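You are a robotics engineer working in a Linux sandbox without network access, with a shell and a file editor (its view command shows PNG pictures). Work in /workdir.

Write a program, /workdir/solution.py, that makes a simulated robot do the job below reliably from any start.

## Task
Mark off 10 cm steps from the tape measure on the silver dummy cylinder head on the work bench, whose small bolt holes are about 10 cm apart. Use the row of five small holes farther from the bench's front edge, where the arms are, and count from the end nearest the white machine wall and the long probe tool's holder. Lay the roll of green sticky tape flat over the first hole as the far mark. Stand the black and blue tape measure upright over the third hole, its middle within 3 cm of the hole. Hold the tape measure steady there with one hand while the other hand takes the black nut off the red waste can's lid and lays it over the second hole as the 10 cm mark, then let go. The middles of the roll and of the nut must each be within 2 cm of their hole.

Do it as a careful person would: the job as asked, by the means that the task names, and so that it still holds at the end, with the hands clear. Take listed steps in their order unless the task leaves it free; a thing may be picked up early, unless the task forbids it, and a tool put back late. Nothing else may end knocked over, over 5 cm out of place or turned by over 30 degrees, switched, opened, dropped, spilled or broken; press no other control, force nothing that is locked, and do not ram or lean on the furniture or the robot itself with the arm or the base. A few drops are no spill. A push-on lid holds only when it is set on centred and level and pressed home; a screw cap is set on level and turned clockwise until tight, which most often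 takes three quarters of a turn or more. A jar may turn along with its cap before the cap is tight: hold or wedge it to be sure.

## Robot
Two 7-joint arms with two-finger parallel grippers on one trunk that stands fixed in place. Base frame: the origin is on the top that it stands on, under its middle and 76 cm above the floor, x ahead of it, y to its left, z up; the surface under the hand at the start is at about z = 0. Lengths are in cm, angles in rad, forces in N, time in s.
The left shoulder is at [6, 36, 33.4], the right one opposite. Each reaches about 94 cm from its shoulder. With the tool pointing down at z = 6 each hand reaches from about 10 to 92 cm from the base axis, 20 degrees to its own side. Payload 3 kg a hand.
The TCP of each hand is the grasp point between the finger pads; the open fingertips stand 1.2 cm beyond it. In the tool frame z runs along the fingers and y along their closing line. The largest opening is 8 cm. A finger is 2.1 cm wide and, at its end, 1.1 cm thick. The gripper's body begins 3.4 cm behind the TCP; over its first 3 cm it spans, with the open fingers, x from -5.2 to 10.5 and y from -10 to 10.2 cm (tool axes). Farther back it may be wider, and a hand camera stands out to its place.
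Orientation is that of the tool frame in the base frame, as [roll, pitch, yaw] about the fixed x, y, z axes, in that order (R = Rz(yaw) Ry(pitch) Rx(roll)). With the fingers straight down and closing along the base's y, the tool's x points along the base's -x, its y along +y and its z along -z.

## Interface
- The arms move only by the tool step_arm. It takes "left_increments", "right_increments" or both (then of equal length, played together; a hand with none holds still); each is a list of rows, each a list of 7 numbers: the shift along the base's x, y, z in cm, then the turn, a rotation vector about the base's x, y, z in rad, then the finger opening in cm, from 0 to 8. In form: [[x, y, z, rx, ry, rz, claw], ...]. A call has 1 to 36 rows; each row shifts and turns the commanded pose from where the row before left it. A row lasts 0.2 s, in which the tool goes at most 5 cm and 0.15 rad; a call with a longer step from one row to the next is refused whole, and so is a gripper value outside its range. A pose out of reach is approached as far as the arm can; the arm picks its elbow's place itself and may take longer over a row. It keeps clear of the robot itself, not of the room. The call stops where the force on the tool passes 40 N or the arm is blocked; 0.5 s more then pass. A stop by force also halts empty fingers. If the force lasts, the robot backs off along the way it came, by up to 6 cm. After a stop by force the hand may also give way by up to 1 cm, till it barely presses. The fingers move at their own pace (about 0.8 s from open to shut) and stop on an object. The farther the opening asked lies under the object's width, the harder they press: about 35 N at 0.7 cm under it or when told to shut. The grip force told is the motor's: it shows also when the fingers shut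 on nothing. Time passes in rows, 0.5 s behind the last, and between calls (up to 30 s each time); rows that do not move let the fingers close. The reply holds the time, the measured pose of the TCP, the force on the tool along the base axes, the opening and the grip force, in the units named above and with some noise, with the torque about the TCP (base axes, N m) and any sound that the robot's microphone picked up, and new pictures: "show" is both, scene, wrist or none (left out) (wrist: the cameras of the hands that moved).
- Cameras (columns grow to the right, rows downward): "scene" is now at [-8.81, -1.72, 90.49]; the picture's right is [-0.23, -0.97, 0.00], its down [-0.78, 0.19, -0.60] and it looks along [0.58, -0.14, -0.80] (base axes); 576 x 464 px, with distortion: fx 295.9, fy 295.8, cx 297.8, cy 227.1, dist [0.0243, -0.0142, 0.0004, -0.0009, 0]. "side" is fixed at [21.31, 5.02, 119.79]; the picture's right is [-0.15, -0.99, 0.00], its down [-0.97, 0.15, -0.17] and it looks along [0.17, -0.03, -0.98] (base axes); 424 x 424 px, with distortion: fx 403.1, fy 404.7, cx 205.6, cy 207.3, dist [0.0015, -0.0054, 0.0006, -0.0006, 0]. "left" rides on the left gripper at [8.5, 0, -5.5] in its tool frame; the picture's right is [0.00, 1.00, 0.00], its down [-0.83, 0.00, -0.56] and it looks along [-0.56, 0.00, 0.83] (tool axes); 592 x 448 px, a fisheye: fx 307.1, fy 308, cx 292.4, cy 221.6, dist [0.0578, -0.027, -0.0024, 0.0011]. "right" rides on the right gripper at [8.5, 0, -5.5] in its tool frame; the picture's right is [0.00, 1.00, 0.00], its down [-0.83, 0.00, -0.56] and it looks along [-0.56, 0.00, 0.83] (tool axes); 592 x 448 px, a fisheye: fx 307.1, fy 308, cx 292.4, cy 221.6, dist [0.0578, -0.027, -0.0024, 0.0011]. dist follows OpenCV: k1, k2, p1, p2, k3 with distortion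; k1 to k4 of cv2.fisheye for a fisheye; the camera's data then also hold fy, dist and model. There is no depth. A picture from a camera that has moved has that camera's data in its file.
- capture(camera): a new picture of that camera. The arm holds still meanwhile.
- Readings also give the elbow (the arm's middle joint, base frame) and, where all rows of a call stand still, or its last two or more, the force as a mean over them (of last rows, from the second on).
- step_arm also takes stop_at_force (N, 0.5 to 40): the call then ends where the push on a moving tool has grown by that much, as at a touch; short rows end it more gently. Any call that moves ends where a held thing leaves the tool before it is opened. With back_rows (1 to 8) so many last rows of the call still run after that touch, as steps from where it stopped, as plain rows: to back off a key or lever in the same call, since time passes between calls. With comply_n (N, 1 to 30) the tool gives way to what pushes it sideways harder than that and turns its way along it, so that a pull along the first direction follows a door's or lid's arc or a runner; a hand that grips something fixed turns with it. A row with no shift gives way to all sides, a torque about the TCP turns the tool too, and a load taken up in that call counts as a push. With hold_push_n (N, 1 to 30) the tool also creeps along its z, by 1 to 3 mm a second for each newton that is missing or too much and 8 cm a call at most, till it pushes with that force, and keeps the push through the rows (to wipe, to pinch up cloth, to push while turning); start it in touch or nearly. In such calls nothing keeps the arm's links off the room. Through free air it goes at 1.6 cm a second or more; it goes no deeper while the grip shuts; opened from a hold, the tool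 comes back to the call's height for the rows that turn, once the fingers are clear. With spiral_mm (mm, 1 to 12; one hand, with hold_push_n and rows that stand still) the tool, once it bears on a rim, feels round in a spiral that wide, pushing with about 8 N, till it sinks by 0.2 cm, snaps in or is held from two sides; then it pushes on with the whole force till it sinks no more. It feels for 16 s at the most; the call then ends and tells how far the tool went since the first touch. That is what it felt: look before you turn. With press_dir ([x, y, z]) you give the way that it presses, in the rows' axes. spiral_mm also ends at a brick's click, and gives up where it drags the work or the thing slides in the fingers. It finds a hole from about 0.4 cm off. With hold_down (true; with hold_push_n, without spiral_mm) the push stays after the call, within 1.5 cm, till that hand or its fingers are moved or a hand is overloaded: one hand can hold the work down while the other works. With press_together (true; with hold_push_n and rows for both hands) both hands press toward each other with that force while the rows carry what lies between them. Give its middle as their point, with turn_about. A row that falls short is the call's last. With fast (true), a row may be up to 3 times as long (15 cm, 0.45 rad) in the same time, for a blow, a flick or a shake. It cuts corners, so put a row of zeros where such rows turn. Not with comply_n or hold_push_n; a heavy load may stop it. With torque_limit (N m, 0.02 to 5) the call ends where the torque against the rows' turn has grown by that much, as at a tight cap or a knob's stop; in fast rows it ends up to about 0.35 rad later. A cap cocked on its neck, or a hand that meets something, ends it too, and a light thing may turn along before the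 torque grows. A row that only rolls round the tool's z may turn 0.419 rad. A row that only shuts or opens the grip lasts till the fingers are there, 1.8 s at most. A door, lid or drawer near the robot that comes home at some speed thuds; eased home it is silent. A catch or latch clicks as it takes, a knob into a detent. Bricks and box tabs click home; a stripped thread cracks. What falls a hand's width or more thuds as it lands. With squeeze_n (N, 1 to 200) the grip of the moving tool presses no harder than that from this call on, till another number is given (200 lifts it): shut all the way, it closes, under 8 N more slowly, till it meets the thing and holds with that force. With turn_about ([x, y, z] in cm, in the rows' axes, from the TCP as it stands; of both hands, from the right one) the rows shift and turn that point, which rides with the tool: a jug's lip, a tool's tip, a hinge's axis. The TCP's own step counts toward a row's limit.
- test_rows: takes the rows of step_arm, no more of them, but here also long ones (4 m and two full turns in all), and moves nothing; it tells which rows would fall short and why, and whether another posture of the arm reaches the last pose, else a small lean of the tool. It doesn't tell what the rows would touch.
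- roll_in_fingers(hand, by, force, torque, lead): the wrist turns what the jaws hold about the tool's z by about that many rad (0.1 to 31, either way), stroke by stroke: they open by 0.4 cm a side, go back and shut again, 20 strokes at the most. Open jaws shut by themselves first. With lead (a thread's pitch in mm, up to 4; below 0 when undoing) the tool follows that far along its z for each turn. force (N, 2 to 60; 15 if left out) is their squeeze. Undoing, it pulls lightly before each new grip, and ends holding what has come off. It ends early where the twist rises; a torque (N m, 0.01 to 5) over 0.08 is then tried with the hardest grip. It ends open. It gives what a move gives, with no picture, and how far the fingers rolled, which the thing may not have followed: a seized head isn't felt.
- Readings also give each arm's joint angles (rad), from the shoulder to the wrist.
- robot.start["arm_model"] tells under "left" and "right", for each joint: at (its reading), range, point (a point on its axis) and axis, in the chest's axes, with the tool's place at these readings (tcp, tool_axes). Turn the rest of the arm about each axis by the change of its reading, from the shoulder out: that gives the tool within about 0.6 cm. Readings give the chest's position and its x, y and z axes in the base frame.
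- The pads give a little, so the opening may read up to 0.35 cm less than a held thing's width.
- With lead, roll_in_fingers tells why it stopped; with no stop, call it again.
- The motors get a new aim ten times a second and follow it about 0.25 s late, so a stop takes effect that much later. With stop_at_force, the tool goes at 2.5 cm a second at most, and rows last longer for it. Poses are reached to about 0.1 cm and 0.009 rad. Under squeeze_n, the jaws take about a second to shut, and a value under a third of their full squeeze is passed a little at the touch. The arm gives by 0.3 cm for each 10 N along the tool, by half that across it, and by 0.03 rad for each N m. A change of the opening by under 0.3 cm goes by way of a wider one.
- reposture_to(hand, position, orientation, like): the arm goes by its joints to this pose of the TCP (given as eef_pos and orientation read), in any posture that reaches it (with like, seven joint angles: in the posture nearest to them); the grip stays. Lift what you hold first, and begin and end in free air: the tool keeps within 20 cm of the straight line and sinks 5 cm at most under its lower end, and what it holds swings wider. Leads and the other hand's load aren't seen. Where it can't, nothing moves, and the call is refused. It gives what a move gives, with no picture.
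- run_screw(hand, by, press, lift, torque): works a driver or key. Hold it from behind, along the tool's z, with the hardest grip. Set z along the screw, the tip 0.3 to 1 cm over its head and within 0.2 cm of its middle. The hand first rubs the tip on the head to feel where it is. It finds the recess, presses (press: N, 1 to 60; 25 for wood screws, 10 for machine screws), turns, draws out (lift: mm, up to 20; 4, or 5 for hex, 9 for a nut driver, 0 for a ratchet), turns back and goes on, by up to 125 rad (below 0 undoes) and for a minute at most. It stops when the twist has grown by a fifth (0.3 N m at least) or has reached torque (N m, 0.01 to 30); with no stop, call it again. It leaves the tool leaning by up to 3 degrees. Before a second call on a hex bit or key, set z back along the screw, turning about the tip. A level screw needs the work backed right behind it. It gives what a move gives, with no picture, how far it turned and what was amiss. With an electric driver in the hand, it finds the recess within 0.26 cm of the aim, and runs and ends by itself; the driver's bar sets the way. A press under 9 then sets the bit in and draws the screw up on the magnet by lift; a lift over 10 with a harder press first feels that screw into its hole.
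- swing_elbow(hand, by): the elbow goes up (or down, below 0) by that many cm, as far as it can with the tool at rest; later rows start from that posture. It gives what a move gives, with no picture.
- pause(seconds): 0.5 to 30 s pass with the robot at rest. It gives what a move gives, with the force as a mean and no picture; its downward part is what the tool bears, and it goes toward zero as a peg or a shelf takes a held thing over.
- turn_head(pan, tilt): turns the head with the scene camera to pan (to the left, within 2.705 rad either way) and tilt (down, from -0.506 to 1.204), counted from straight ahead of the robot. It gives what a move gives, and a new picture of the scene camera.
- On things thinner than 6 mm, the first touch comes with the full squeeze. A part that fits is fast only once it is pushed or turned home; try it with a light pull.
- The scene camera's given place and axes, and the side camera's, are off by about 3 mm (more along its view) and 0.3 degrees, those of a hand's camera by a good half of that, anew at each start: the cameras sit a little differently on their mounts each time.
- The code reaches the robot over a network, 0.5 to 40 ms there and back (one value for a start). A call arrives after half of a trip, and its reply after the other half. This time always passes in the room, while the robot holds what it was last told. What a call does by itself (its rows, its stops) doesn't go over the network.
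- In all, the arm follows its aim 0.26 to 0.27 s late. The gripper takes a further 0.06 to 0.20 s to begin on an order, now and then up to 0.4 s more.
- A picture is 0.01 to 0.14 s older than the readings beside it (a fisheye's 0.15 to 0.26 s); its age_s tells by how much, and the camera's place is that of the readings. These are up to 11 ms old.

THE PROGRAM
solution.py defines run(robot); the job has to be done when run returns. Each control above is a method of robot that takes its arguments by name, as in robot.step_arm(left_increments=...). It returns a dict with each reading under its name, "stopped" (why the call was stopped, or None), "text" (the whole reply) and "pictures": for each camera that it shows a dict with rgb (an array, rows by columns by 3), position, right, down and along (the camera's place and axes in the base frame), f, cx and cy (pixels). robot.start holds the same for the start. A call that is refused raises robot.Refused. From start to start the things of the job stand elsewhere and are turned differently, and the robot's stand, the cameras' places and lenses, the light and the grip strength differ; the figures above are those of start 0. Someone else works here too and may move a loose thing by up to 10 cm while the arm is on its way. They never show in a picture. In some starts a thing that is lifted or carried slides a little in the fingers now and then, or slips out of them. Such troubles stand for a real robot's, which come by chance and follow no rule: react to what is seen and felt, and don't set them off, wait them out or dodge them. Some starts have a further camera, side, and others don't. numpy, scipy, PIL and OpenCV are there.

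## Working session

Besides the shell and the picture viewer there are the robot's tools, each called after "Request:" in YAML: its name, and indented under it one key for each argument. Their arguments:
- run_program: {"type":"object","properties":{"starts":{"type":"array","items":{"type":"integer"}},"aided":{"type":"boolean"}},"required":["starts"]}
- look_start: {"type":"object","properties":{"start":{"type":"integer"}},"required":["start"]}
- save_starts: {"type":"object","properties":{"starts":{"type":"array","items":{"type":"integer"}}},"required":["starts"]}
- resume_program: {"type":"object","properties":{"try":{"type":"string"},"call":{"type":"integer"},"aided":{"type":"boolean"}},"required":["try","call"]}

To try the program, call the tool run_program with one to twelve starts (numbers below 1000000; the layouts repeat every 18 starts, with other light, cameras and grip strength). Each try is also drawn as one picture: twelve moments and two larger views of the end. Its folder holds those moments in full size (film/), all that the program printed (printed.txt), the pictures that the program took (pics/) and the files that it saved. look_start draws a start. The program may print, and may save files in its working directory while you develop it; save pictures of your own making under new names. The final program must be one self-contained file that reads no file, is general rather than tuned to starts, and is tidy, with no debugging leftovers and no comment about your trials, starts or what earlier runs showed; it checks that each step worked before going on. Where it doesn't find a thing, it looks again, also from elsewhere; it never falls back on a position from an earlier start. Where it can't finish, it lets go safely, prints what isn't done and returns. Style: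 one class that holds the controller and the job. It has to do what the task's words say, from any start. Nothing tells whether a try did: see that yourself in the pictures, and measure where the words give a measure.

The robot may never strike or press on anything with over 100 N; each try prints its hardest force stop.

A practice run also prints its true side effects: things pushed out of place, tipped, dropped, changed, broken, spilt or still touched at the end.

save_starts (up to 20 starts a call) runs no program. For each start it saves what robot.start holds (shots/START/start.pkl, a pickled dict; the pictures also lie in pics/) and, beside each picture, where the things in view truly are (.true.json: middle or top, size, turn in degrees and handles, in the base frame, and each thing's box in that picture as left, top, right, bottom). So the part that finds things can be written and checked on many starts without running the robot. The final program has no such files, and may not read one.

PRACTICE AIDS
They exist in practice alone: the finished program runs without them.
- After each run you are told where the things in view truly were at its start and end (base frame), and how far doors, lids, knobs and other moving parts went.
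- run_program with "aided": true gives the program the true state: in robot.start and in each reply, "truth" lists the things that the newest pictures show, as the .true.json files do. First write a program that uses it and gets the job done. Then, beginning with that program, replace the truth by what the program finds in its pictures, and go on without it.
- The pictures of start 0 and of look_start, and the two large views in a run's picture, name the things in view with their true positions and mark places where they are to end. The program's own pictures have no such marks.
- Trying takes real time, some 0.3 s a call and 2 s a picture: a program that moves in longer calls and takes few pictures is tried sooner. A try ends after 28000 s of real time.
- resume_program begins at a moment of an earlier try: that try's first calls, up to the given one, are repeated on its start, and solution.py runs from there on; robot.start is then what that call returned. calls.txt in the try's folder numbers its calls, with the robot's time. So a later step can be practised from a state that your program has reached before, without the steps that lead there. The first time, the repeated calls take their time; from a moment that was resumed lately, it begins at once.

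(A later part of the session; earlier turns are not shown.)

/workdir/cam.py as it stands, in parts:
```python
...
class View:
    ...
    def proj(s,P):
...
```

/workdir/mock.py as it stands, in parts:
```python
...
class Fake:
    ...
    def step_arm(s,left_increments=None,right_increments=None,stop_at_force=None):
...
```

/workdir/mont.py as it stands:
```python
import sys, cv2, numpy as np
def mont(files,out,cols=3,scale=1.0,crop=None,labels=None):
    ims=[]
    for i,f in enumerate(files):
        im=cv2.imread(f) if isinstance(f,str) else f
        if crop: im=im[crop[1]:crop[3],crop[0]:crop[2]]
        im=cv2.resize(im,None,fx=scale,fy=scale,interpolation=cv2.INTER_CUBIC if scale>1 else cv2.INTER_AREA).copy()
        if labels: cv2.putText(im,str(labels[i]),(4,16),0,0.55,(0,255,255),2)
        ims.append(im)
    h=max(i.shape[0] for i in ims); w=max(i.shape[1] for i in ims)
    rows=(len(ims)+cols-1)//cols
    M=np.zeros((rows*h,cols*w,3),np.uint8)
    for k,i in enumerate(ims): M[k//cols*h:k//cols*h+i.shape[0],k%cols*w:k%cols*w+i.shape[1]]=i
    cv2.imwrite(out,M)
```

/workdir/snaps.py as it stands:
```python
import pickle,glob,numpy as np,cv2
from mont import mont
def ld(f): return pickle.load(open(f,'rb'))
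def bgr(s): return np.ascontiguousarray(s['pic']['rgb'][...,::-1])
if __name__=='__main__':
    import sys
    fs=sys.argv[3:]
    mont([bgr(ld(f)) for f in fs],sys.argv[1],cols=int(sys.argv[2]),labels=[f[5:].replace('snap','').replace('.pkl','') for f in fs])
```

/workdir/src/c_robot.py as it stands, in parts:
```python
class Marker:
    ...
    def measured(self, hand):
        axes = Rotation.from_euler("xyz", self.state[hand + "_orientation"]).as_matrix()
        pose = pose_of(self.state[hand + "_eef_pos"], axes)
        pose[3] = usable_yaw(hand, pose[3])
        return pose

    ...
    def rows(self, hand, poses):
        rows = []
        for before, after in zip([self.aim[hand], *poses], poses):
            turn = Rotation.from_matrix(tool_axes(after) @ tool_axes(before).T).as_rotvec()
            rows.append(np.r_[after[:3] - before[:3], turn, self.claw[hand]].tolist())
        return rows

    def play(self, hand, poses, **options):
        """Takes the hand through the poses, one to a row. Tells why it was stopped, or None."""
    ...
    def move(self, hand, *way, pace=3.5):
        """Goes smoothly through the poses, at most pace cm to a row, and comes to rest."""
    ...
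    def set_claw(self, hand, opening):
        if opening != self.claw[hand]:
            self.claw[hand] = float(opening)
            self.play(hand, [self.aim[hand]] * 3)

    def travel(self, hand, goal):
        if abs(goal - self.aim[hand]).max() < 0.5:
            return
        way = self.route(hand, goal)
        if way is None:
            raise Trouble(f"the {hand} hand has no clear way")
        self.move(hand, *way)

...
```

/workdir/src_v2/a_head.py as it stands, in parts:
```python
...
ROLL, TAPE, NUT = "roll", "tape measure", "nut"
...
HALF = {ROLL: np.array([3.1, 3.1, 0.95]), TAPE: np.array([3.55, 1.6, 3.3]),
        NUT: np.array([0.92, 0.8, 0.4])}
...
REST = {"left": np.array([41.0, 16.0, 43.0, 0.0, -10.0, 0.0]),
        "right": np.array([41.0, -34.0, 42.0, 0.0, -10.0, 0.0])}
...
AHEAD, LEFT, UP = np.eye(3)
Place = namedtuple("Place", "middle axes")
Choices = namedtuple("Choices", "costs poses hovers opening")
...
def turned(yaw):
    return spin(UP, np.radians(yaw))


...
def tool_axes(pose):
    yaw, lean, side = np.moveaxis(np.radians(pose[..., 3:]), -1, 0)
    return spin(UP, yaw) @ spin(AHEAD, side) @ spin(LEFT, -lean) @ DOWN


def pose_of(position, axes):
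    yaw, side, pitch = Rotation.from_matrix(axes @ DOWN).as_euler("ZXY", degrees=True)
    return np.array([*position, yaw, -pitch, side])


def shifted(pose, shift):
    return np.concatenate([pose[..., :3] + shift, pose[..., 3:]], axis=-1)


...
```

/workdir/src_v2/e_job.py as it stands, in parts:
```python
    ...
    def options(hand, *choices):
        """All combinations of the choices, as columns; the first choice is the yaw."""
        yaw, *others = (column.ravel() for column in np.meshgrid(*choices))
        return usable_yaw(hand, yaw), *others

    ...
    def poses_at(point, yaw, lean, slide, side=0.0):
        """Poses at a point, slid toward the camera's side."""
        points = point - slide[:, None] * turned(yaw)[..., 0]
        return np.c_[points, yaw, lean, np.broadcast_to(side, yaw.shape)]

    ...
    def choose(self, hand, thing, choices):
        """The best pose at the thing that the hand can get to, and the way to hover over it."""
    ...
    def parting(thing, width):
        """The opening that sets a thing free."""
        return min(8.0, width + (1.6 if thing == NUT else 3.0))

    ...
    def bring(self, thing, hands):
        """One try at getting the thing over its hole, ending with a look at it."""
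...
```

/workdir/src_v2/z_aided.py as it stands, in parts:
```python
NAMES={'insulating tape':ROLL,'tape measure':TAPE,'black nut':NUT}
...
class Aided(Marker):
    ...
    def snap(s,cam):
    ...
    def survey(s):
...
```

```bash
cd /workdir && cat > src/z_drop.py <<'E'


class Exp(Aided):
    def take(s,T,things):
        for n,t in T.items():
            if NAMES.get(n) in things: s.seen[NAMES[n]]=Place(np.array(t['centre']),turned(t['yaw']))
    def put(s,hand,spot,yaws,costs):
        thing,(middle,axes),width=s.held[hand]
        poses=np.array([np.r_[spot+HALF[thing][2]*UP,yaw,pose_of(spot,axes.T)[4:]] for yaw in yaws])
        poses=shifted(poses,-tool_axes(poses)@middle)
        pose,way=s.choose(hand,thing,Choices(costs,poses,shifted(poses,2.5*UP),s.parting(thing,width)))
        poses,start=[],s.aim[hand]
        for goal in way:
            span=max(np.linalg.norm(goal[:3]-start[:3])/3,np.linalg.norm(goal[3:]-start[3:])/6)
            if span>1e-3: poses+=[start+(goal-start)*u*u*(3-2*u) for u in np.linspace(0,1,int(1.5*span)+3)[1:]]
            start=goal
        d=np.cumsum(np.linalg.norm(np.diff(np.array([s.aim[hand],*poses])[:,:3],axis=0),axis=1))
        k=int(np.searchsorted(d,d[-1]*s.rng.uniform(0.1,0.85)))
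        first=max(0,k-25)
        if first: s.play(hand,poses[:first])
        part=poses[first:k+4]; rows=s.rows(hand,part)
        for r in rows[k-first:]: r[6]=s.parting(thing,width)
        s.held.pop(hand); s.claw[hand]=rows[-1][6]
        s.state.update(s.robot.step_arm(**{hand+'_increments':rows})); s.aim[hand]=s.measured(hand)
        print('release',thing,np.round(poses[k][:4]).tolist())
    def sight2(s,thing,hand):
        s.set_claw(hand,8); s.travel(hand,REST[hand]); s.take(s.snap(hand),[thing])
        if thing not in s.seen: s.take(s.snap('scene'),[thing])
        if thing not in s.seen: print('lost'); return
        p=s.seen[thing].middle
        for k in range(3):
            yaw,lean,dist=s.options(hand,np.arange(0,360,30),(-20,0,15),(8,12,17))
            poses=s.poses_at(p,yaw,lean,0*yaw); poses=shifted(poses,-dist[:,None]*tool_axes(poses)[...,2])
            costs=s.rng.uniform(0,2,len(yaw))+0.1*dist+0.006*abs(yaw)
            pose,way=s.choose(hand,thing,Choices(costs,poses,poses,8.0)); s.move(hand,*way); T=s.snap(hand)
        print('  lies',[(t['centre'],t['yaw'],t['tilt']) for n,t in T.items() if NAMES.get(n)==thing],'hole1',s.head.middle[1].round(1))
    def run(s):
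        s.rng=np.random.default_rng(int(abs(s.state['left_eef_pos'][0])*1000))
        s.survey()
        for thing,hand in((ROLL,'right'),(TAPE,'right'),(NUT,'left')):
            try:
                try: s.bring(thing,(hand,))
                except Trouble as e: print('trouble',e)
                s.seen.pop(thing,None); s.sight2(thing,hand)
            except Trouble as e: print('trouble',e)
def run(robot):
    m=Exp(robot)
    try: m.run()
    except (GiveUp,Trouble) as e: print('GIVEUP',e)
E
cat src/a_head.py src/c_robot.py src/e_job.py src/z_aided.py src/z_drop.py > solution.py; python3 -c "import solution"
```

```text
(no output)
```

Request:
run_program:
  starts: [10,11,12,13,14,15,16,17]
  aided: true

```text
start 10: the program ran to its end; ended at 201 s after 98 calls; force stops 0; side effects: insulating tape tipped; lid nut was dropped, not set down; insulating tape was dropped, not set down; insulating tape doesn't lie flat; picture: runs/009_start10/film.png
truly, at the start (base frame, cm): insulating tape middle [52.8, 23.8, 1.0], turned -16.0 degrees; dummy head on the bench middle [33.0, -21.7, 8.3], turned -90.0 degrees; tape measure middle [58.8, -12.5, 3.3], turned -90.0 degrees; black nut middle [48.1, 38.7, 26.4], turned -65.0 degrees; waste can lid middle [47.0, 40.0, 27.5], turned to -0.0 degrees (shut 0.0, open 98.0); probe tool slide switch middle [21.8, 19.7, 25.6], slid to 0.0 (shut 0.0, open 1.2); probe tool zero button middle [21.8, 15.3, 25.6], slid to -0.0 (shut 0.0, open 0.4); multi-probe tool middle [23.1, 28.5, 21.4], turned -90.0 degrees; setting bar middle [50.0, -20.7, 0.8], turned -89.0 degrees; red waste can middle [47.0, 40.5, 13.7], turned -90.0 degrees
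truly, at the end (base frame, cm): insulating tape middle [45.9, 2.9, 3.1], turned 103.0 degrees; dummy head on the bench middle [33.0, -21.7, 8.3], turned -90.0 degrees; tape measure middle [57.3, -16.5, 3.3], turned -90.0 degrees; black nut middle [38.8, -8.2, 11.8], turned -90.0 degrees; setting bar middle [50.0, -20.7, 0.8], turned -89.0 degrees; steel oil pot middle [40.0, 11.3, 3.0], turned -90.0 degrees; probe tool zero button middle [21.8, 15.3, 25.6], slid to -0.0 (shut 0.0, open 0.4); fourth probe middle [22.0, 18.9, 8.5], slid to -0.0 (shut 0.0, open 1.4); sponge middle [35.0, 21.3, 1.6]; multi-probe tool middle [23.1, 28.5, 21.4], turned -90.0 degrees; third probe middle [22.0, 28.5, 8.5], slid to -0.0 (shut 0.0, open 1.4); steel dowel middle [65.0, -31.7, 0.6], turned -90.0 degrees; blue rag middle [74.2, -8.2, 0.1]; steel dowel middle [65.8, -33.9, 0.6], turned -90.0 degrees; head bolt middle [40.0, -51.8, 7.7], turned 2.0 degrees; steel dowel middle [65.0, -36.1, 0.6], turned -90.0 degrees
truly, parts that move: waste can lid turns from 0 (shut) to 98 (open) degrees: -0 at the start, -0 to -0 on the way, -0 at the end; probe tool slide switch slides from 0 (shut) to 12 (open) mm: 0 at the start, 0 to 0 on the way, 0 at the end; probe tool zero button slides from 0 (shut) to 4 (open) mm: -0 at the start, -0 to -0 on the way, -0 at the end; fourth probe slides from 0 (shut) to 14 (open) mm: -0 at the start, -0 to -0 on the way, -0 at the end; fifth probe slides from 0 (shut) to 14 (open) mm: -0 at the start, -0 to -0 on the way, -0 at the end; third probe slides from 0 (shut) to 14 (open) mm: -0 at the start, -0 to -0 on the way, -0 at the end; left seat foot slides from 0 (shut) to 3 (open) mm: -0 at the start, -0 to -0 on the way, -0 at the end; second probe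 slides from 0 (shut) to 14 (open) mm: -0 at the start, -0 to -0 on the way, -0 at the end
release roll [44.0, 7.0, 15.0, -18.0]
  lies [([45.9, 2.9, 3.1], 103.0, 90)] hole1 -1.4
release tape measure [57.0, -16.0, 18.0, 90.0]
  lies [([57.3, -16.5, 3.3], -90.0, 1)] hole1 -1.4
release nut [39.0, -8.0, 23.0, -89.0]
  lies [([38.8, -8.2, 11.8], -90.0, 0)] hole1 -1.4

start 11: the program ran to its end; ended at 186 s after 90 calls; force stops 0; side effects: insulating tape tipped; insulating tape was dropped, not set down; lid nut was dropped, not set down; insulating tape doesn't lie flat; picture: runs/009_start11/film.png
truly, at the start (base frame, cm): insulating tape middle [52.9, 6.1, 1.0], turned 102.0 degrees; dummy head on the bench middle [33.0, -26.7, 8.3], turned -90.0 degrees; tape measure middle [56.5, -37.6, 3.3], turned -90.0 degrees; black nut middle [48.1, 32.8, 26.4], turned -65.0 degrees; probe tool zero button middle [21.8, 10.3, 25.6], slid to -0.0 (shut 0.0, open 0.4); probe tool slide switch middle [21.8, 14.7, 25.6], slid to 0.0 (shut 0.0, open 1.2); waste can lid middle [47.0, 34.1, 27.5], turned to -0.0 degrees (shut 0.0, open 98.0); multi-probe tool middle [23.1, 23.5, 21.4], turned -90.0 degrees; head bolt middle [40.0, -56.8, 7.7], turned 2.0 degrees; head bolt middle [35.0, -56.8, 7.7], turned -21.0 degrees; setting bar middle [50.0, -26.6, 0.8], turned -89.0 degrees; head bolt middle [30.0, -56.8, 7.7], turned -44.0 degrees; head bolt middle [25.0, -56.8, 7.7], turned -67.0 degrees
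truly, at the end (base frame, cm): insulating tape middle [51.7, -4.4, 2.0], turned 100.0 degrees; dummy head on the bench middle [33.0, -26.7, 8.3], turned -90.0 degrees; tape measure middle [56.4, -37.7, 3.3], turned -92.0 degrees; black nut middle [48.4, 19.6, 0.4], turned -69.0 degrees; sponge middle [35.0, 15.4, 1.6]; steel oil pot middle [40.0, 5.4, 3.0], turned -90.0 degrees; red waste can middle [47.0, 34.6, 13.7], turned -90.0 degrees; waste can lid middle [47.0, 34.1, 27.5], turned to -0.0 degrees (shut 0.0, open 98.0); fourth probe middle [22.0, 13.9, 8.5], slid to -0.0 (shut 0.0, open 1.4); third probe middle [22.0, 23.5, 8.5], slid to -0.0 (shut 0.0, open 1.4); fifth probe middle [22.0, 4.3, 8.5], slid to -0.0 (shut 0.0, open 1.4); multi-probe tool middle [23.1, 23.5, 21.4], turned -90.0 degrees; second probe middle [22.0, 33.1, 8.5], slid to -0.0 (shut 0.0, open 1.4); first probe middle [22.0, 42.7, 8.5], slid to -0.0 (shut 0.0, open 1.4); head bolt middle [40.0, -56.8, 7.7], turned 2.0 degrees; head bolt middle [35.0, -56.8, 7.7], turned -21.0 degrees
truly, parts that move: probe tool zero button slides from 0 (shut) to 4 (open) mm: -0 at the start, -0 to -0 on the way, -0 at the end; probe tool slide switch slides from 0 (shut) to 12 (open) mm: 0 at the start, 0 to 0 on the way, 0 at the end; waste can lid turns from 0 (shut) to 98 (open) degrees: -0 at the start, -0 to -0 on the way, -0 at the end; fourth probe slides from 0 (shut) to 14 (open) mm: -0 at the start, -0 to -0 on the way, -0 at the end; third probe slides from 0 (shut) to 14 (open) mm: -0 at the start, -0 to -0 on the way, -0 at the end; fifth probe slides from 0 (shut) to 14 (open) mm: -0 at the start, -0 to -0 on the way, -0 at the end; left seat foot slides from 0 (shut) to 3 (open) mm: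 -0 at the start, -0 to -0 on the way, -0 at the end; second probe slides from 0 (shut) to 14 (open) mm: -0 at the start, -0 to -0 on the way, -0 at the end
release roll [42.0, -6.0, 20.0, 27.0]
  lies [([51.7, -4.4, 2.0], 100.0, 158)] hole1 -6.4
trouble the right hand has no room at the tape measure
trouble the right hand has no room at the tape measure
release nut [48.0, 21.0, 33.0, -70.0]
  lies [([48.4, 19.6, 0.4], -69.0, 0)] hole1 -6.4

start 12: the program ran to its end; ended at 195 s after 97 calls; force stops 0; side effects: tape measure tipped; insulating tape was dropped, not set down; lid nut was dropped, not set down; picture: runs/009_start12/film.png
truly, at the start (base frame, cm): insulating tape middle [54.6, 20.5, 1.0], turned 163.0 degrees; dummy head on the bench middle [33.0, -21.7, 8.3], turned -90.0 degrees; tape measure middle [59.6, -26.4, 3.3], turned -90.0 degrees; black nut middle [48.1, 39.3, 26.4], turned -65.0 degrees; waste can lid middle [47.0, 40.6, 27.5], turned to -0.0 degrees (shut 0.0, open 98.0); probe tool zero button middle [21.8, 15.3, 25.6], slid to -0.0 (shut 0.0, open 0.4); probe tool slide switch middle [21.8, 19.7, 25.6], slid to 0.0 (shut 0.0, open 1.2); multi-probe tool middle [23.1, 28.5, 21.4], turned -90.0 degrees; right seat foot middle [22.0, 14.1, 13.0], slid to -0.0 (shut 0.0, open 0.3); red waste can middle [47.0, 41.1, 13.7], turned -90.0 degrees; steel oil pot middle [40.0, 12.0, 3.0], turned -90.0 degrees; fourth probe middle [22.0, 18.9, 8.5], slid to -0.0 (shut 0.0, open 1.4); fifth probe middle [22.0, 9.3, 8.5], slid to -0.0 (shut 0.0, open 1.4); sponge middle [35.0, 22.0, 1.6]; third probe middle [22.0, 28.5, 8.5], slid to -0.0 (shut 0.0, open 1.4); left seat foot middle [22.0, 42.9, 13.0], slid to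 -0.0 (shut 0.0, open 0.3)
truly, at the end (base frame, cm): insulating tape middle [50.5, 12.5, 1.0], turned 168.0 degrees; dummy head on the bench middle [33.0, -21.7, 8.3], turned -90.0 degrees; tape measure middle [53.6, -23.7, 2.7], turned -94.0 degrees; black nut middle [39.7, -6.0, 11.8], turned -88.0 degrees; fifth probe middle [22.0, 9.3, 8.5], slid to -0.0 (shut 0.0, open 1.4); steel oil pot middle [40.0, 12.0, 3.0], turned -90.0 degrees; probe tool zero button middle [21.8, 15.3, 25.6], slid to -0.0 (shut 0.0, open 0.4); setting bar middle [50.0, -20.0, 0.8], turned -89.0 degrees; probe tool slide switch middle [21.8, 19.7, 25.6], slid to 0.0 (shut 0.0, open 1.2); fourth probe middle [22.0, 18.9, 8.5], slid to -0.0 (shut 0.0, open 1.4); sponge middle [35.0, 22.0, 1.6]; multi-probe tool middle [23.1, 28.5, 21.4], turned -90.0 degrees; third probe middle [22.0, 28.5, 8.5], slid to -0.0 (shut 0.0, open 1.4); blue rag middle [74.2, -8.2, 0.1]; head bolt middle [40.0, -51.8, 7.7], turned 2.0 degrees; head bolt middle [35.0, -51.8, 7.7], turned -21.0 degrees
truly, parts that move: waste can lid turns from 0 (shut) to 98 (open) degrees: -0 at the start, -0 to -0 on the way, -0 at the end; probe tool zero button slides from 0 (shut) to 4 (open) mm: -0 at the start, -0 to -0 on the way, -0 at the end; probe tool slide switch slides from 0 (shut) to 12 (open) mm: 0 at the start, 0 to 0 on the way, 0 at the end; right seat foot slides from 0 (shut) to 3 (open) mm: -0 at the start, -0 to -0 on the way, -0 at the end; fourth probe slides from 0 (shut) to 14 (open) mm: -0 at the start, -0 to -0 on the way, -0 at the end; fifth probe slides from 0 (shut) to 14 (open) mm: -0 at the start, -0 to -0 on the way, -0 at the end; third probe slides from 0 (shut) to 14 (open) mm: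 -0 at the start, -0 to -0 on the way, -0 at the end; left seat foot slides from 0 (shut) to 3 (open) mm: -0 at the start, -0 to -0 on the way, -0 at the end
release roll [50.0, 10.0, 13.0, 0.0]
  lies [([50.5, 12.5, 1.0], 168.0, 0)] hole1 -1.4
release tape measure [44.0, -24.0, 18.0, 90.0]
  lies [([53.6, -23.7, 2.7], -94.0, 112)] hole1 -1.4
release nut [39.0, -7.0, 23.0, -88.0]
  lies [([39.7, -6.0, 11.8], -88.0, 0)] hole1 -1.4

start 13: the program ran to its end; ended at 195 s after 103 calls; force stops 0; side effects: insulating tape was dropped, not set down; lid nut was dropped, not set down; picture: runs/009_start13/film.png
truly, at the start (base frame, cm): insulating tape middle [47.1, 20.3, 1.0], turned -5.0 degrees; dummy head on the bench middle [33.0, -26.7, 8.3], turned -90.0 degrees; tape measure middle [58.0, -14.1, 3.3], turned -90.0 degrees; black nut middle [48.1, 36.4, 26.4], turned -65.0 degrees; waste can lid middle [47.0, 37.7, 27.5], turned to -0.0 degrees (shut 0.0, open 98.0); probe tool zero button middle [21.8, 10.3, 25.6], slid to -0.0 (shut 0.0, open 0.4); probe tool slide switch middle [21.8, 14.7, 25.6], slid to 0.0 (shut 0.0, open 1.2); multi-probe tool middle [23.1, 23.5, 21.4], turned -90.0 degrees; setting bar middle [50.0, -23.0, 0.8], turned -89.0 degrees; right seat foot middle [22.0, 9.1, 13.0], slid to -0.0 (shut 0.0, open 0.3); red waste can middle [47.0, 38.2, 13.7], turned -90.0 degrees; silver nut middle [57.0, -46.0, 0.8], turned -90.0 degrees; steel oil pot middle [40.0, 9.0, 3.0], turned -90.0 degrees
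truly, at the end (base frame, cm): insulating tape middle [50.6, 6.3, 1.0], turned -21.0 degrees; dummy head on the bench middle [33.0, -26.7, 8.3], turned -90.0 degrees; tape measure middle [50.0, -20.1, 4.9], turned -90.0 degrees; black nut middle [48.7, 12.8, 0.4], turned -76.0 degrees; steel oil pot middle [40.0, 9.0, 3.0], turned -90.0 degrees; sponge middle [35.0, 19.0, 1.6]; fourth probe middle [22.0, 13.9, 8.5], slid to -0.0 (shut 0.0, open 1.4); red waste can middle [47.0, 38.2, 13.7], turned -90.0 degrees; fifth probe middle [22.0, 4.3, 8.5], slid to -0.0 (shut 0.0, open 1.4); third probe middle [22.0, 23.5, 8.5], slid to -0.0 (shut 0.0, open 1.4); waste can lid middle [47.0, 37.7, 27.5], turned to -0.0 degrees (shut 0.0, open 98.0); multi-probe tool middle [23.1, 23.5, 21.4], turned -90.0 degrees; probe tool slide switch middle [21.8, 14.7, 25.6], slid to 0.0 (shut 0.0, open 1.2); probe tool zero button middle [21.8, 10.3, 25.6], slid to -0.0 (shut 0.0, open 0.4); second probe middle [22.0, 33.1, 8.5], slid to -0.0 (shut 0.0, open 1.4); setting bar middle [50.0, -23.0, 0.8], turned -89.0 degrees
truly, parts that move: waste can lid turns from 0 (shut) to 98 (open) degrees: -0 at the start, -0 to -0 on the way, -0 at the end; probe tool zero button slides from 0 (shut) to 4 (open) mm: -0 at the start, -0 to -0 on the way, -0 at the end; probe tool slide switch slides from 0 (shut) to 12 (open) mm: 0 at the start, 0 to 0 on the way, 0 at the end; right seat foot slides from 0 (shut) to 3 (open) mm: -0 at the start, -0 to -0 on the way, -0 at the end; fourth probe slides from 0 (shut) to 14 (open) mm: -0 at the start, -0 to -0 on the way, -0 at the end; third probe slides from 0 (shut) to 14 (open) mm: -0 at the start, -0 to -0 on the way, -0 at the end; fifth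 probe slides from 0 (shut) to 14 (open) mm: -0 at the start, -0 to -0 on the way, -0 at the end; left seat foot slides from 0 (shut) to 3 (open) mm: -0 at the start, -0 to -0 on the way, -0 at the end
release roll [45.0, 1.0, 19.0, -18.0]
  lies [([50.6, 6.3, 1.0], -21.0, 0)] hole1 -6.4
release tape measure [49.0, -21.0, 19.0, 90.0]
  lies [([50.0, -20.1, 4.9], -90.0, 1)] hole1 -6.4
release nut [49.0, 14.0, 31.0, -76.0]
  lies [([48.7, 12.8, 0.4], -76.0, 0)] hole1 -6.4

start 14: the program ran to its end; ended at 172 s after 95 calls; force stops 0; side effects: lid nut was dropped, not set down; picture: runs/009_start14/film.png
truly, at the start (base frame, cm): insulating tape middle [53.4, 16.5, 1.0], turned -48.0 degrees; dummy head on the bench middle [33.0, -26.7, 8.3], turned -90.0 degrees; tape measure middle [55.2, -32.8, 3.3], turned -90.0 degrees; black nut middle [48.1, 32.1, 26.4], turned -65.0 degrees; waste can lid middle [47.0, 33.4, 27.5], turned to -0.0 degrees (shut 0.0, open 98.0); head bolt middle [40.0, -56.8, 7.7], turned 2.0 degrees; head bolt middle [35.0, -56.8, 7.7], turned -21.0 degrees; probe tool zero button middle [21.8, 10.3, 25.6], slid to -0.0 (shut 0.0, open 0.4); probe tool slide switch middle [21.8, 14.7, 25.6], slid to 0.0 (shut 0.0, open 1.2); setting bar middle [50.0, -27.3, 0.8], turned -89.0 degrees; head bolt middle [30.0, -56.8, 7.7], turned -44.0 degrees; head bolt middle [25.0, -56.8, 7.7], turned -67.0 degrees; silver nut middle [57.0, -50.3, 0.8], turned -90.0 degrees; red waste can middle [47.0, 33.9, 13.7], turned -90.0 degrees; steel dowel middle [65.0, -38.3, 0.6], turned -90.0 degrees; multi-probe tool middle [23.1, 23.5, 21.4], turned -90.0 degrees
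truly, at the end (base frame, cm): insulating tape middle [54.4, 14.3, 1.0], turned -48.0 degrees; dummy head on the bench middle [33.0, -26.7, 8.3], turned -90.0 degrees; tape measure middle [55.0, -32.8, 3.3], turned -90.0 degrees; black nut middle [47.0, 31.6, 26.4], turned -78.0 degrees; waste can lid middle [47.0, 33.4, 27.5], turned to -0.0 degrees (shut 0.0, open 98.0); red waste can middle [47.0, 33.9, 13.7], turned -90.0 degrees; multi-probe tool middle [23.1, 23.5, 21.4], turned -90.0 degrees; probe tool slide switch middle [21.8, 14.7, 25.6], slid to 0.0 (shut 0.0, open 1.2); left seat foot middle [22.0, 37.9, 13.0], slid to -0.0 (shut 0.0, open 0.3); probe tool zero button middle [21.8, 10.3, 25.6], slid to -0.0 (shut 0.0, open 0.4); second probe middle [22.0, 33.1, 8.5], slid to -0.0 (shut 0.0, open 1.4); third probe middle [22.0, 23.5, 8.5], slid to -0.0 (shut 0.0, open 1.4); first probe middle [22.0, 42.7, 8.5], slid to -0.0 (shut 0.0, open 1.4); sponge middle [35.0, 14.7, 1.6]; right seat foot middle [22.0, 9.1, 13.0], slid to -0.0 (shut 0.0, open 0.3); fourth probe middle [22.0, 13.9, 8.5], slid to -0.0 (shut 0.0, open 1.4)
truly, parts that move: waste can lid turns from 0 (shut) to 98 (open) degrees: -0 at the start, -0 to -0 on the way, -0 at the end; probe tool zero button slides from 0 (shut) to 4 (open) mm: -0 at the start, -0 to -0 on the way, -0 at the end; probe tool slide switch slides from 0 (shut) to 12 (open) mm: 0 at the start, 0 to 0 on the way, 0 at the end; fourth probe slides from 0 (shut) to 14 (open) mm: -0 at the start, -0 to -0 on the way, -0 at the end; third probe slides from 0 (shut) to 14 (open) mm: -0 at the start, -0 to -0 on the way, -0 at the end; fifth probe slides from 0 (shut) to 14 (open) mm: -0 at the start, -0 to -0 on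 the way, -0 at the end; left seat foot slides from 0 (shut) to 3 (open) mm: -0 at the start, -0 to -0 on the way, -0 at the end; second probe slides from 0 (shut) to 14 (open) mm: -0 at the start, -0 to -0 on the way, -0 at the end
release roll [54.0, 14.0, 9.0, -20.0]
  lies [([54.4, 14.3, 1.0], -48.0, 0)] hole1 -6.4
release tape measure [55.0, -33.0, 12.0, 90.0]
  lies [([55.0, -32.8, 3.3], -90.0, 1)] hole1 -6.4
release nut [48.0, 28.0, 33.0, -67.0]
  lies [([47.0, 31.6, 26.4], -78.0, 0)] hole1 -6.4

start 15: the program ran to its end; ended at 192 s after 98 calls; force stops 0; side effects: lid nut was dropped, not set down; picture: runs/009_start15/film.png
truly, at the start (base frame, cm): insulating tape middle [49.2, 1.3, 1.0], turned 75.0 degrees; dummy head on the bench middle [33.0, -31.7, 8.3], turned -90.0 degrees; tape measure middle [60.8, -29.9, 3.3], turned -90.0 degrees; black nut middle [48.1, 27.5, 26.4], turned -65.0 degrees; waste can lid middle [47.0, 28.8, 27.5], turned to -0.0 degrees (shut 0.0, open 98.0); probe tool zero button middle [21.8, 5.3, 25.6], slid to -0.0 (shut 0.0, open 0.4); probe tool slide switch middle [21.8, 9.7, 25.6], slid to 0.0 (shut 0.0, open 1.2); multi-probe tool middle [23.1, 18.5, 21.4], turned -90.0 degrees; right seat foot middle [22.0, 4.1, 13.0], slid to -0.0 (shut 0.0, open 0.3); red waste can middle [47.0, 29.3, 13.7], turned -90.0 degrees; setting bar middle [50.0, -31.9, 0.8], turned -89.0 degrees; steel oil pot middle [40.0, 0.1, 3.0], turned -90.0 degrees; fifth probe middle [22.0, -0.7, 8.5], slid to -0.0 (shut 0.0, open 1.4); sponge middle [35.0, 10.1, 1.6]; fourth probe middle [22.0, 8.9, 8.5], slid to -0.0 (shut 0.0, open 1.4); head bolt middle [40.0, -61.8, 7.7], turned 2.0 degrees
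truly, at the end (base frame, cm): insulating tape middle [49.2, 0.3, 1.0], turned 82.0 degrees; dummy head on the bench middle [33.0, -31.7, 8.3], turned -90.0 degrees; tape measure middle [54.7, -29.9, 3.3], turned -90.0 degrees; black nut middle [45.1, -2.6, 0.4], turned 92.0 degrees; steel oil pot middle [40.0, 0.1, 3.0], turned -90.0 degrees; sponge middle [35.0, 10.1, 1.6]; fifth probe middle [22.0, -0.7, 8.5], slid to -0.0 (shut 0.0, open 1.4); fourth probe middle [22.0, 8.9, 8.5], slid to -0.0 (shut 0.0, open 1.4); probe tool zero button middle [21.8, 5.3, 25.6], slid to -0.0 (shut 0.0, open 0.4); setting bar middle [50.0, -31.9, 0.8], turned -89.0 degrees; third probe middle [22.0, 18.5, 8.5], slid to -0.0 (shut 0.0, open 1.4); probe tool slide switch middle [21.8, 9.7, 25.6], slid to 0.0 (shut 0.0, open 1.2); red waste can middle [47.0, 29.3, 13.7], turned -90.0 degrees; blue rag middle [74.2, -18.2, 0.1]; multi-probe tool middle [23.1, 18.5, 21.4], turned -90.0 degrees; waste can lid middle [47.0, 28.8, 27.5], turned to -0.0 degrees (shut 0.0, open 98.0)
truly, parts that move: waste can lid turns from 0 (shut) to 98 (open) degrees: -0 at the start, -0 to -0 on the way, -0 at the end; probe tool zero button slides from 0 (shut) to 4 (open) mm: -0 at the start, -0 to -0 on the way, -0 at the end; probe tool slide switch slides from 0 (shut) to 12 (open) mm: 0 at the start, 0 to 0 on the way, 0 at the end; right seat foot slides from 0 (shut) to 3 (open) mm: -0 at the start, -0 to -0 on the way, -0 at the end; fifth probe slides from 0 (shut) to 14 (open) mm: -0 at the start, -0 to -0 on the way, -0 at the end; fourth probe slides from 0 (shut) to 14 (open) mm: -0 at the start, -0 to -0 on the way, -0 at the end; left seat foot slides from 0 (shut) to 3 (open)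 mm: -0 at the start, -0 to -0 on the way, -0 at the end; third probe slides from 0 (shut) to 14 (open) mm: -0 at the start, -0 to -0 on the way, -0 at the end
release roll [50.0, -4.0, 16.0, 40.0]
  lies [([49.2, 0.3, 1.0], 82.0, 0)] hole1 -11.4
release tape measure [55.0, -30.0, 13.0, 90.0]
  lies [([54.7, -29.9, 3.3], -90.0, 1)] hole1 -11.4
release nut [46.0, 1.0, 32.0, -80.0]
  lies [([45.1, -2.6, 0.4], 92.0, 0)] hole1 -11.4

start 16: the program ran to its end; ended at 198 s after 96 calls; force stops 0; side effects: lid nut was dropped, not set down; picture: runs/009_start16/film.png
truly, at the start (base frame, cm): insulating tape middle [58.6, 12.2, 1.0], turned 118.0 degrees; dummy head on the bench middle [33.0, -26.7, 8.3], turned -90.0 degrees; tape measure middle [58.1, -22.6, 3.3], turned -90.0 degrees; black nut middle [48.1, 33.7, 26.4], turned -65.0 degrees; waste can lid middle [47.0, 35.0, 27.5], turned to -0.0 degrees (shut 0.0, open 98.0); probe tool zero button middle [21.8, 10.3, 25.6], slid to -0.0 (shut 0.0, open 0.4); probe tool slide switch middle [21.8, 14.7, 25.6], slid to 0.0 (shut 0.0, open 1.2); multi-probe tool middle [23.1, 23.5, 21.4], turned -90.0 degrees; head bolt middle [40.0, -56.8, 7.7], turned 2.0 degrees; setting bar middle [50.0, -25.7, 0.8], turned -89.0 degrees; head bolt middle [35.0, -56.8, 7.7], turned -21.0 degrees; right seat foot middle [22.0, 9.1, 13.0], slid to -0.0 (shut 0.0, open 0.3); head bolt middle [30.0, -56.8, 7.7], turned -44.0 degrees; red waste can middle [47.0, 35.5, 13.7], turned -90.0 degrees; silver nut middle [57.0, -48.7, 0.8], turned -90.0 degrees
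truly, at the end (base frame, cm): insulating tape middle [58.3, 12.2, 1.0], turned 116.0 degrees; dummy head on the bench middle [33.0, -26.7, 8.3], turned -90.0 degrees; tape measure middle [45.8, -23.5, 4.2], turned -87.0 degrees; black nut middle [48.8, 17.7, 0.4], turned -72.0 degrees; steel oil pot middle [40.0, 6.3, 3.0], turned -90.0 degrees; sponge middle [35.0, 16.3, 1.6]; red waste can middle [47.0, 35.5, 13.7], turned -90.0 degrees; fourth probe middle [22.0, 13.9, 8.5], slid to -0.0 (shut 0.0, open 1.4); third probe middle [22.0, 23.5, 8.5], slid to -0.0 (shut 0.0, open 1.4); waste can lid middle [47.0, 35.0, 27.5], turned to -0.0 degrees (shut 0.0, open 98.0); fifth probe middle [22.0, 4.3, 8.5], slid to -0.0 (shut 0.0, open 1.4); multi-probe tool middle [23.1, 23.5, 21.4], turned -90.0 degrees; second probe middle [22.0, 33.1, 8.5], slid to -0.0 (shut 0.0, open 1.4); probe tool slide switch middle [21.8, 14.7, 25.6], slid to 0.0 (shut 0.0, open 1.2); probe tool zero button middle [21.8, 10.3, 25.6], slid to -0.0 (shut 0.0, open 0.4); first probe middle [22.0, 42.7, 8.5], slid to -0.0 (shut 0.0, open 1.4)
truly, parts that move: waste can lid turns from 0 (shut) to 98 (open) degrees: -0 at the start, -0 to -0 on the way, -0 at the end; probe tool zero button slides from 0 (shut) to 4 (open) mm: -0 at the start, -0 to -0 on the way, -0 at the end; probe tool slide switch slides from 0 (shut) to 12 (open) mm: 0 at the start, 0 to 0 on the way, 0 at the end; right seat foot slides from 0 (shut) to 3 (open) mm: -0 at the start, -0 to -0 on the way, -0 at the end; fourth probe slides from 0 (shut) to 14 (open) mm: -0 at the start, -0 to -0 on the way, -0 at the end; third probe slides from 0 (shut) to 14 (open) mm: -0 at the start, -0 to -0 on the way, -0 at the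 end; fifth probe slides from 0 (shut) to 14 (open) mm: -0 at the start, -0 to -0 on the way, -0 at the end; left seat foot slides from 0 (shut) to 3 (open) mm: -0 at the start, -0 to -0 on the way, -0 at the end
trouble the roll slipped out of the right hand
  lies [([58.3, 12.2, 1.0], 116.0, 0)] hole1 -6.4
release tape measure [42.0, -25.0, 19.0, 106.0]
  lies [([45.8, -23.5, 4.2], -87.0, 29)] hole1 -6.4
release nut [48.0, 18.0, 32.0, -73.0]
  lies [([48.8, 17.7, 0.4], -72.0, 0)] hole1 -6.4

start 17: the program ran to its end; ended at 185 s after 96 calls; force stops 0; side effects: lid nut was dropped, not set down; insulating tape was dropped, not set down; picture: runs/009_start17/film.png
truly, at the start (base frame, cm): insulating tape middle [45.6, 11.2, 1.0], turned 170.0 degrees; dummy head on the bench middle [33.0, -31.7, 8.3], turned -90.0 degrees; tape measure middle [60.8, -44.4, 3.3], turned -90.0 degrees; black nut middle [48.1, 28.4, 26.4], turned -65.0 degrees; probe tool zero button middle [21.8, 5.3, 25.6], slid to -0.0 (shut 0.0, open 0.4); probe tool slide switch middle [21.8, 9.7, 25.6], slid to 0.0 (shut 0.0, open 1.2); waste can lid middle [47.0, 29.7, 27.5], turned to -0.0 degrees (shut 0.0, open 98.0); multi-probe tool middle [23.1, 18.5, 21.4], turned -90.0 degrees; right seat foot middle [22.0, 4.1, 13.0], slid to -0.0 (shut 0.0, open 0.3); head bolt middle [40.0, -61.8, 7.7], turned 2.0 degrees; fourth probe middle [22.0, 8.9, 8.5], slid to -0.0 (shut 0.0, open 1.4); red waste can middle [47.0, 30.2, 13.7], turned -90.0 degrees; fifth probe middle [22.0, -0.7, 8.5], slid to -0.0 (shut 0.0, open 1.4); setting bar middle [50.0, -31.0, 0.8], turned -89.0 degrees
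truly, at the end (base frame, cm): insulating tape middle [49.3, 13.6, 1.0], turned 169.0 degrees; dummy head on the bench middle [33.0, -31.7, 8.3], turned -90.0 degrees; tape measure middle [50.2, -35.3, 4.9], turned -91.0 degrees; black nut middle [48.7, 11.7, 2.3], turned -75.0 degrees; steel oil pot middle [40.0, 1.0, 3.0], turned -90.0 degrees; sponge middle [35.0, 11.0, 1.6]; red waste can middle [47.0, 30.2, 13.7], turned -90.0 degrees; fourth probe middle [22.0, 8.9, 8.5], slid to -0.0 (shut 0.0, open 1.4); waste can lid middle [47.0, 29.7, 27.5], turned to -0.0 degrees (shut 0.0, open 98.0); third probe middle [22.0, 18.5, 8.5], slid to -0.0 (shut 0.0, open 1.4); fifth probe middle [22.0, -0.7, 8.5], slid to -0.0 (shut 0.0, open 1.4); multi-probe tool middle [23.1, 18.5, 21.4], turned -90.0 degrees; probe tool slide switch middle [21.8, 9.7, 25.6], slid to 0.0 (shut 0.0, open 1.2); probe tool zero button middle [21.8, 5.3, 25.6], slid to -0.0 (shut 0.0, open 0.4); second probe middle [22.0, 28.1, 8.5], slid to -0.0 (shut 0.0, open 1.4); first probe middle [22.0, 37.7, 8.5], slid to -0.0 (shut 0.0, open 1.4)
truly, parts that move: probe tool zero button slides from 0 (shut) to 4 (open) mm: -0 at the start, -0 to -0 on the way, -0 at the end; probe tool slide switch slides from 0 (shut) to 12 (open) mm: 0 at the start, 0 to 0 on the way, 0 at the end; waste can lid turns from 0 (shut) to 98 (open) degrees: -0 at the start, -0 to -0 on the way, -0 at the end; right seat foot slides from 0 (shut) to 3 (open) mm: -0 at the start, -0 to -0 on the way, -0 at the end; fourth probe slides from 0 (shut) to 14 (open) mm: -0 at the start, -0 to -0 on the way, -0 at the end; fifth probe slides from 0 (shut) to 14 (open) mm: -0 at the start, -0 to -0 on the way, -0 at the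 end; third probe slides from 0 (shut) to 14 (open) mm: -0 at the start, -0 to -0 on the way, -0 at the end; second probe slides from 0 (shut) to 14 (open) mm: -0 at the start, -0 to -0 on the way, -0 at the end
release roll [48.0, 11.0, 13.0, 110.0]
  lies [([49.3, 13.6, 1.0], 169.0, 0)] hole1 -11.4
release tape measure [50.0, -35.0, 18.0, 90.0]
  lies [([50.2, -35.3, 4.9], -91.0, 1)] hole1 -11.4
release nut [48.0, 13.0, 34.0, -74.0]
  lies [([48.7, 11.7, 2.3], -75.0, 0)] hole1 -11.4
```

```bash
cd /workdir; grep -n "not in reach\|choose" runs/009_start11/log.txt | cut -c1-260; cat > pick.py <<'E'
import glob,sys,numpy as np
from snaps import *
from cam import View
def near(name,pat,dmax=26):
    out=[]
    for f in sorted(glob.glob(pat)):
        s=ld(f)
        if s['cam']=='scene' or name not in s['truth']: continue
        v=View(s['pic']); c=np.array(s['truth'][name]['centre']); uv=v.proj(c)
        if np.linalg.norm(c-v.pos)<dmax and abs(uv[0]-296)<120 and 60<uv[1]<330: out.append((f,s,v,uv))
    return out
def crops(L,name,out,r=100,cols=6,size=290):
    ims=[]
    for f,s,v,uv in L:
        im=cv2.getRectSubPix(bgr(s),(2*r,2*r),tuple(map(float,uv))); ims.append(cv2.resize(im,(size,size),interpolation=cv2.INTER_CUBIC))
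    mont(ims,out,cols=cols,labels=[f"{f[14:].replace('snap','').replace('.pkl','')} t{s['truth'][name]['tilt']}" for f,s,v,uv in L])
if __name__=='__main__':
    L=near('tape measure','runs/009_start1[2367]/snap*.pkl',30); print(len(L)); crops(L[:24],'tape measure','v/a.png')
E
python3 pick.py
```

```text
7: choose right roll [52.87, 6.13, 1.62, -40.0, 5.0, 0.0] [[44.0, -24.0, 34.0, -10.0, -6.0, -0.0], [47.0, -14.0, 26.0, -20.0, -3.0, -0.0], [49.0, -4.0, 18.0, -30.0, 1.0, -0.0], [52.0, 7.0, 11.0, -40.0, 5.0, 0.0]]
13: choose right roll [57.08, 0.26, 1.62, 60.0, 5.0, 0.0] [[53.0, 5.0, 11.0, -15.0, 5.0, 0.0], [54.0, 3.0, 11.0, 10.0, 5.0, 0.0], [56.0, 1.0, 11.0, 35.0, 5.0, 0.0], [57.0, -0.0, 11.0, 60.0, 5.0, 0.0]]
21: choose right roll [37.61, -6.4, 13.0, 0.0, 4.93, 0.03] [[57.0, -3.0, 8.0, 60.0, 5.0, 0.0], [47.0, -6.0, 20.0, 30.0, 5.0, 0.0], [38.0, -6.0, 20.0, 24.0, 5.0, 0.0], [38.0, -6.0, 16.0, 0.0, 5.0, 0.0]]
24: choose right roll [51.7, -4.4, 10.0, 0.0, 0.0, 0.0] [[44.0, -27.0, 34.0, 0.0, -8.0, 0.0], [46.0, -19.0, 26.0, 0.0, -5.0, 0.0], [49.0, -12.0, 18.0, 0.0, -2.0, 0.0], [52.0, -4.0, 10.0, 0.0, 0.0, 0.0]]
26: choose right roll [48.59, -4.4, 13.59, 0.0, 15.0, 0.0] [[52.0, -4.0, 14.0, 0.0, 0.0, 0.0], [50.0, -4.0, 14.0, 0.0, 8.0, 0.0], [49.0, -4.0, 14.0, 0.0, 15.0, 0.0], [49.0, -4.0, 14.0, 0.0, 15.0, 0.0]]
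28: choose right roll [51.7, -4.4, 14.0, -30.0, 0.0, 0.0] [[49.0, -4.0, 14.0, -8.0, 11.0, 0.0], [50.0, -4.0, 14.0, -15.0, 8.0, 0.0], [51.0, -4.0, 14.0, -22.0, 4.0, 0.0], [52.0, -4.0, 14.0, -30.0, 0.0, 0.0]]
30: choose right tape measure [56.5, -37.6, 4.8, 90.0, 0.0, 0.0] [[53.0, -13.0, 14.0, 0.0, 0.0, 0.0], [54.0, -21.0, 14.0, 30.0, 0.0, 0.0], [55.0, -29.0, 14.0, 60.0, 0.0, 0.0], [56.0, -38.0, 14.0, 90.0, 0.0, 0.0]]
42: choose left nut [47.91, 33.22, 27.57, -65.0, 8.0, 0.0] [[43.0, 29.0, 50.0, -16.0, -6.0, 0.0], [45.0, 31.0, 46.0, -32.0, -1.0, 0.0], [46.0, 33.0, 41.0, -49.0, 4.0, 0.0], [47.0, 34.0, 36.0, -65.0, 8.0, 0.0]]
55: choose left nut [37.71, -15.52, 12.93, -90.0, 8.08, -0.26] [[48.0, 34.0, 34.0, -65.0, 8.0, -0.0], [49.0, 6.0, 31.0, -77.0, 8.0, -0.0], [38.0, -13.0, 22.0, -90.0, 8.0, -0.0], [38.0, -16.0, 15.0, -90.0, 8.0, -0.0]]
59: choose left nut [48.4, 17.53, 8.13, 90.0, 15.0, 0.0] [[41.0, 16.0, 43.0, 0.0, -10.0, 0.0], [45.0, 17.0, 43.0, 45.0, 2.0, 0.0], [48.0, 12.0, 43.0, 90.0, 15.0, 0.0], [48.0, 18.0, 8.0, 90.0, 15.0, 0.0]]
61: choose left nut [48.4, 17.53, 8.13, 90.0, 15.0, 0.0] [[48.0, 18.0, 8.0, 90.0, 15.0, 0.0], [48.0, 18.0, 8.0, 90.0, 15.0, 0.0], [48.0, 18.0, 8.0, 90.0, 15.0, 0.0], [48.0, 18.0, 8.0, 90.0, 15.0, 0.0]]
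63: choose left nut [47.36, 17.81, 8.13, 60.0, 15.0, 0.0] [[48.0, 18.0, 8.0, 82.0, 15.0, 0.0], [48.0, 18.0, 8.0, 75.0, 15.0, 0.0], [48.0, 18.0, 8.0, 68.0, 15.0, 0.0], [47.0, 18.0, 8.0, 60.0, 15.0, 0.0]]
23
```

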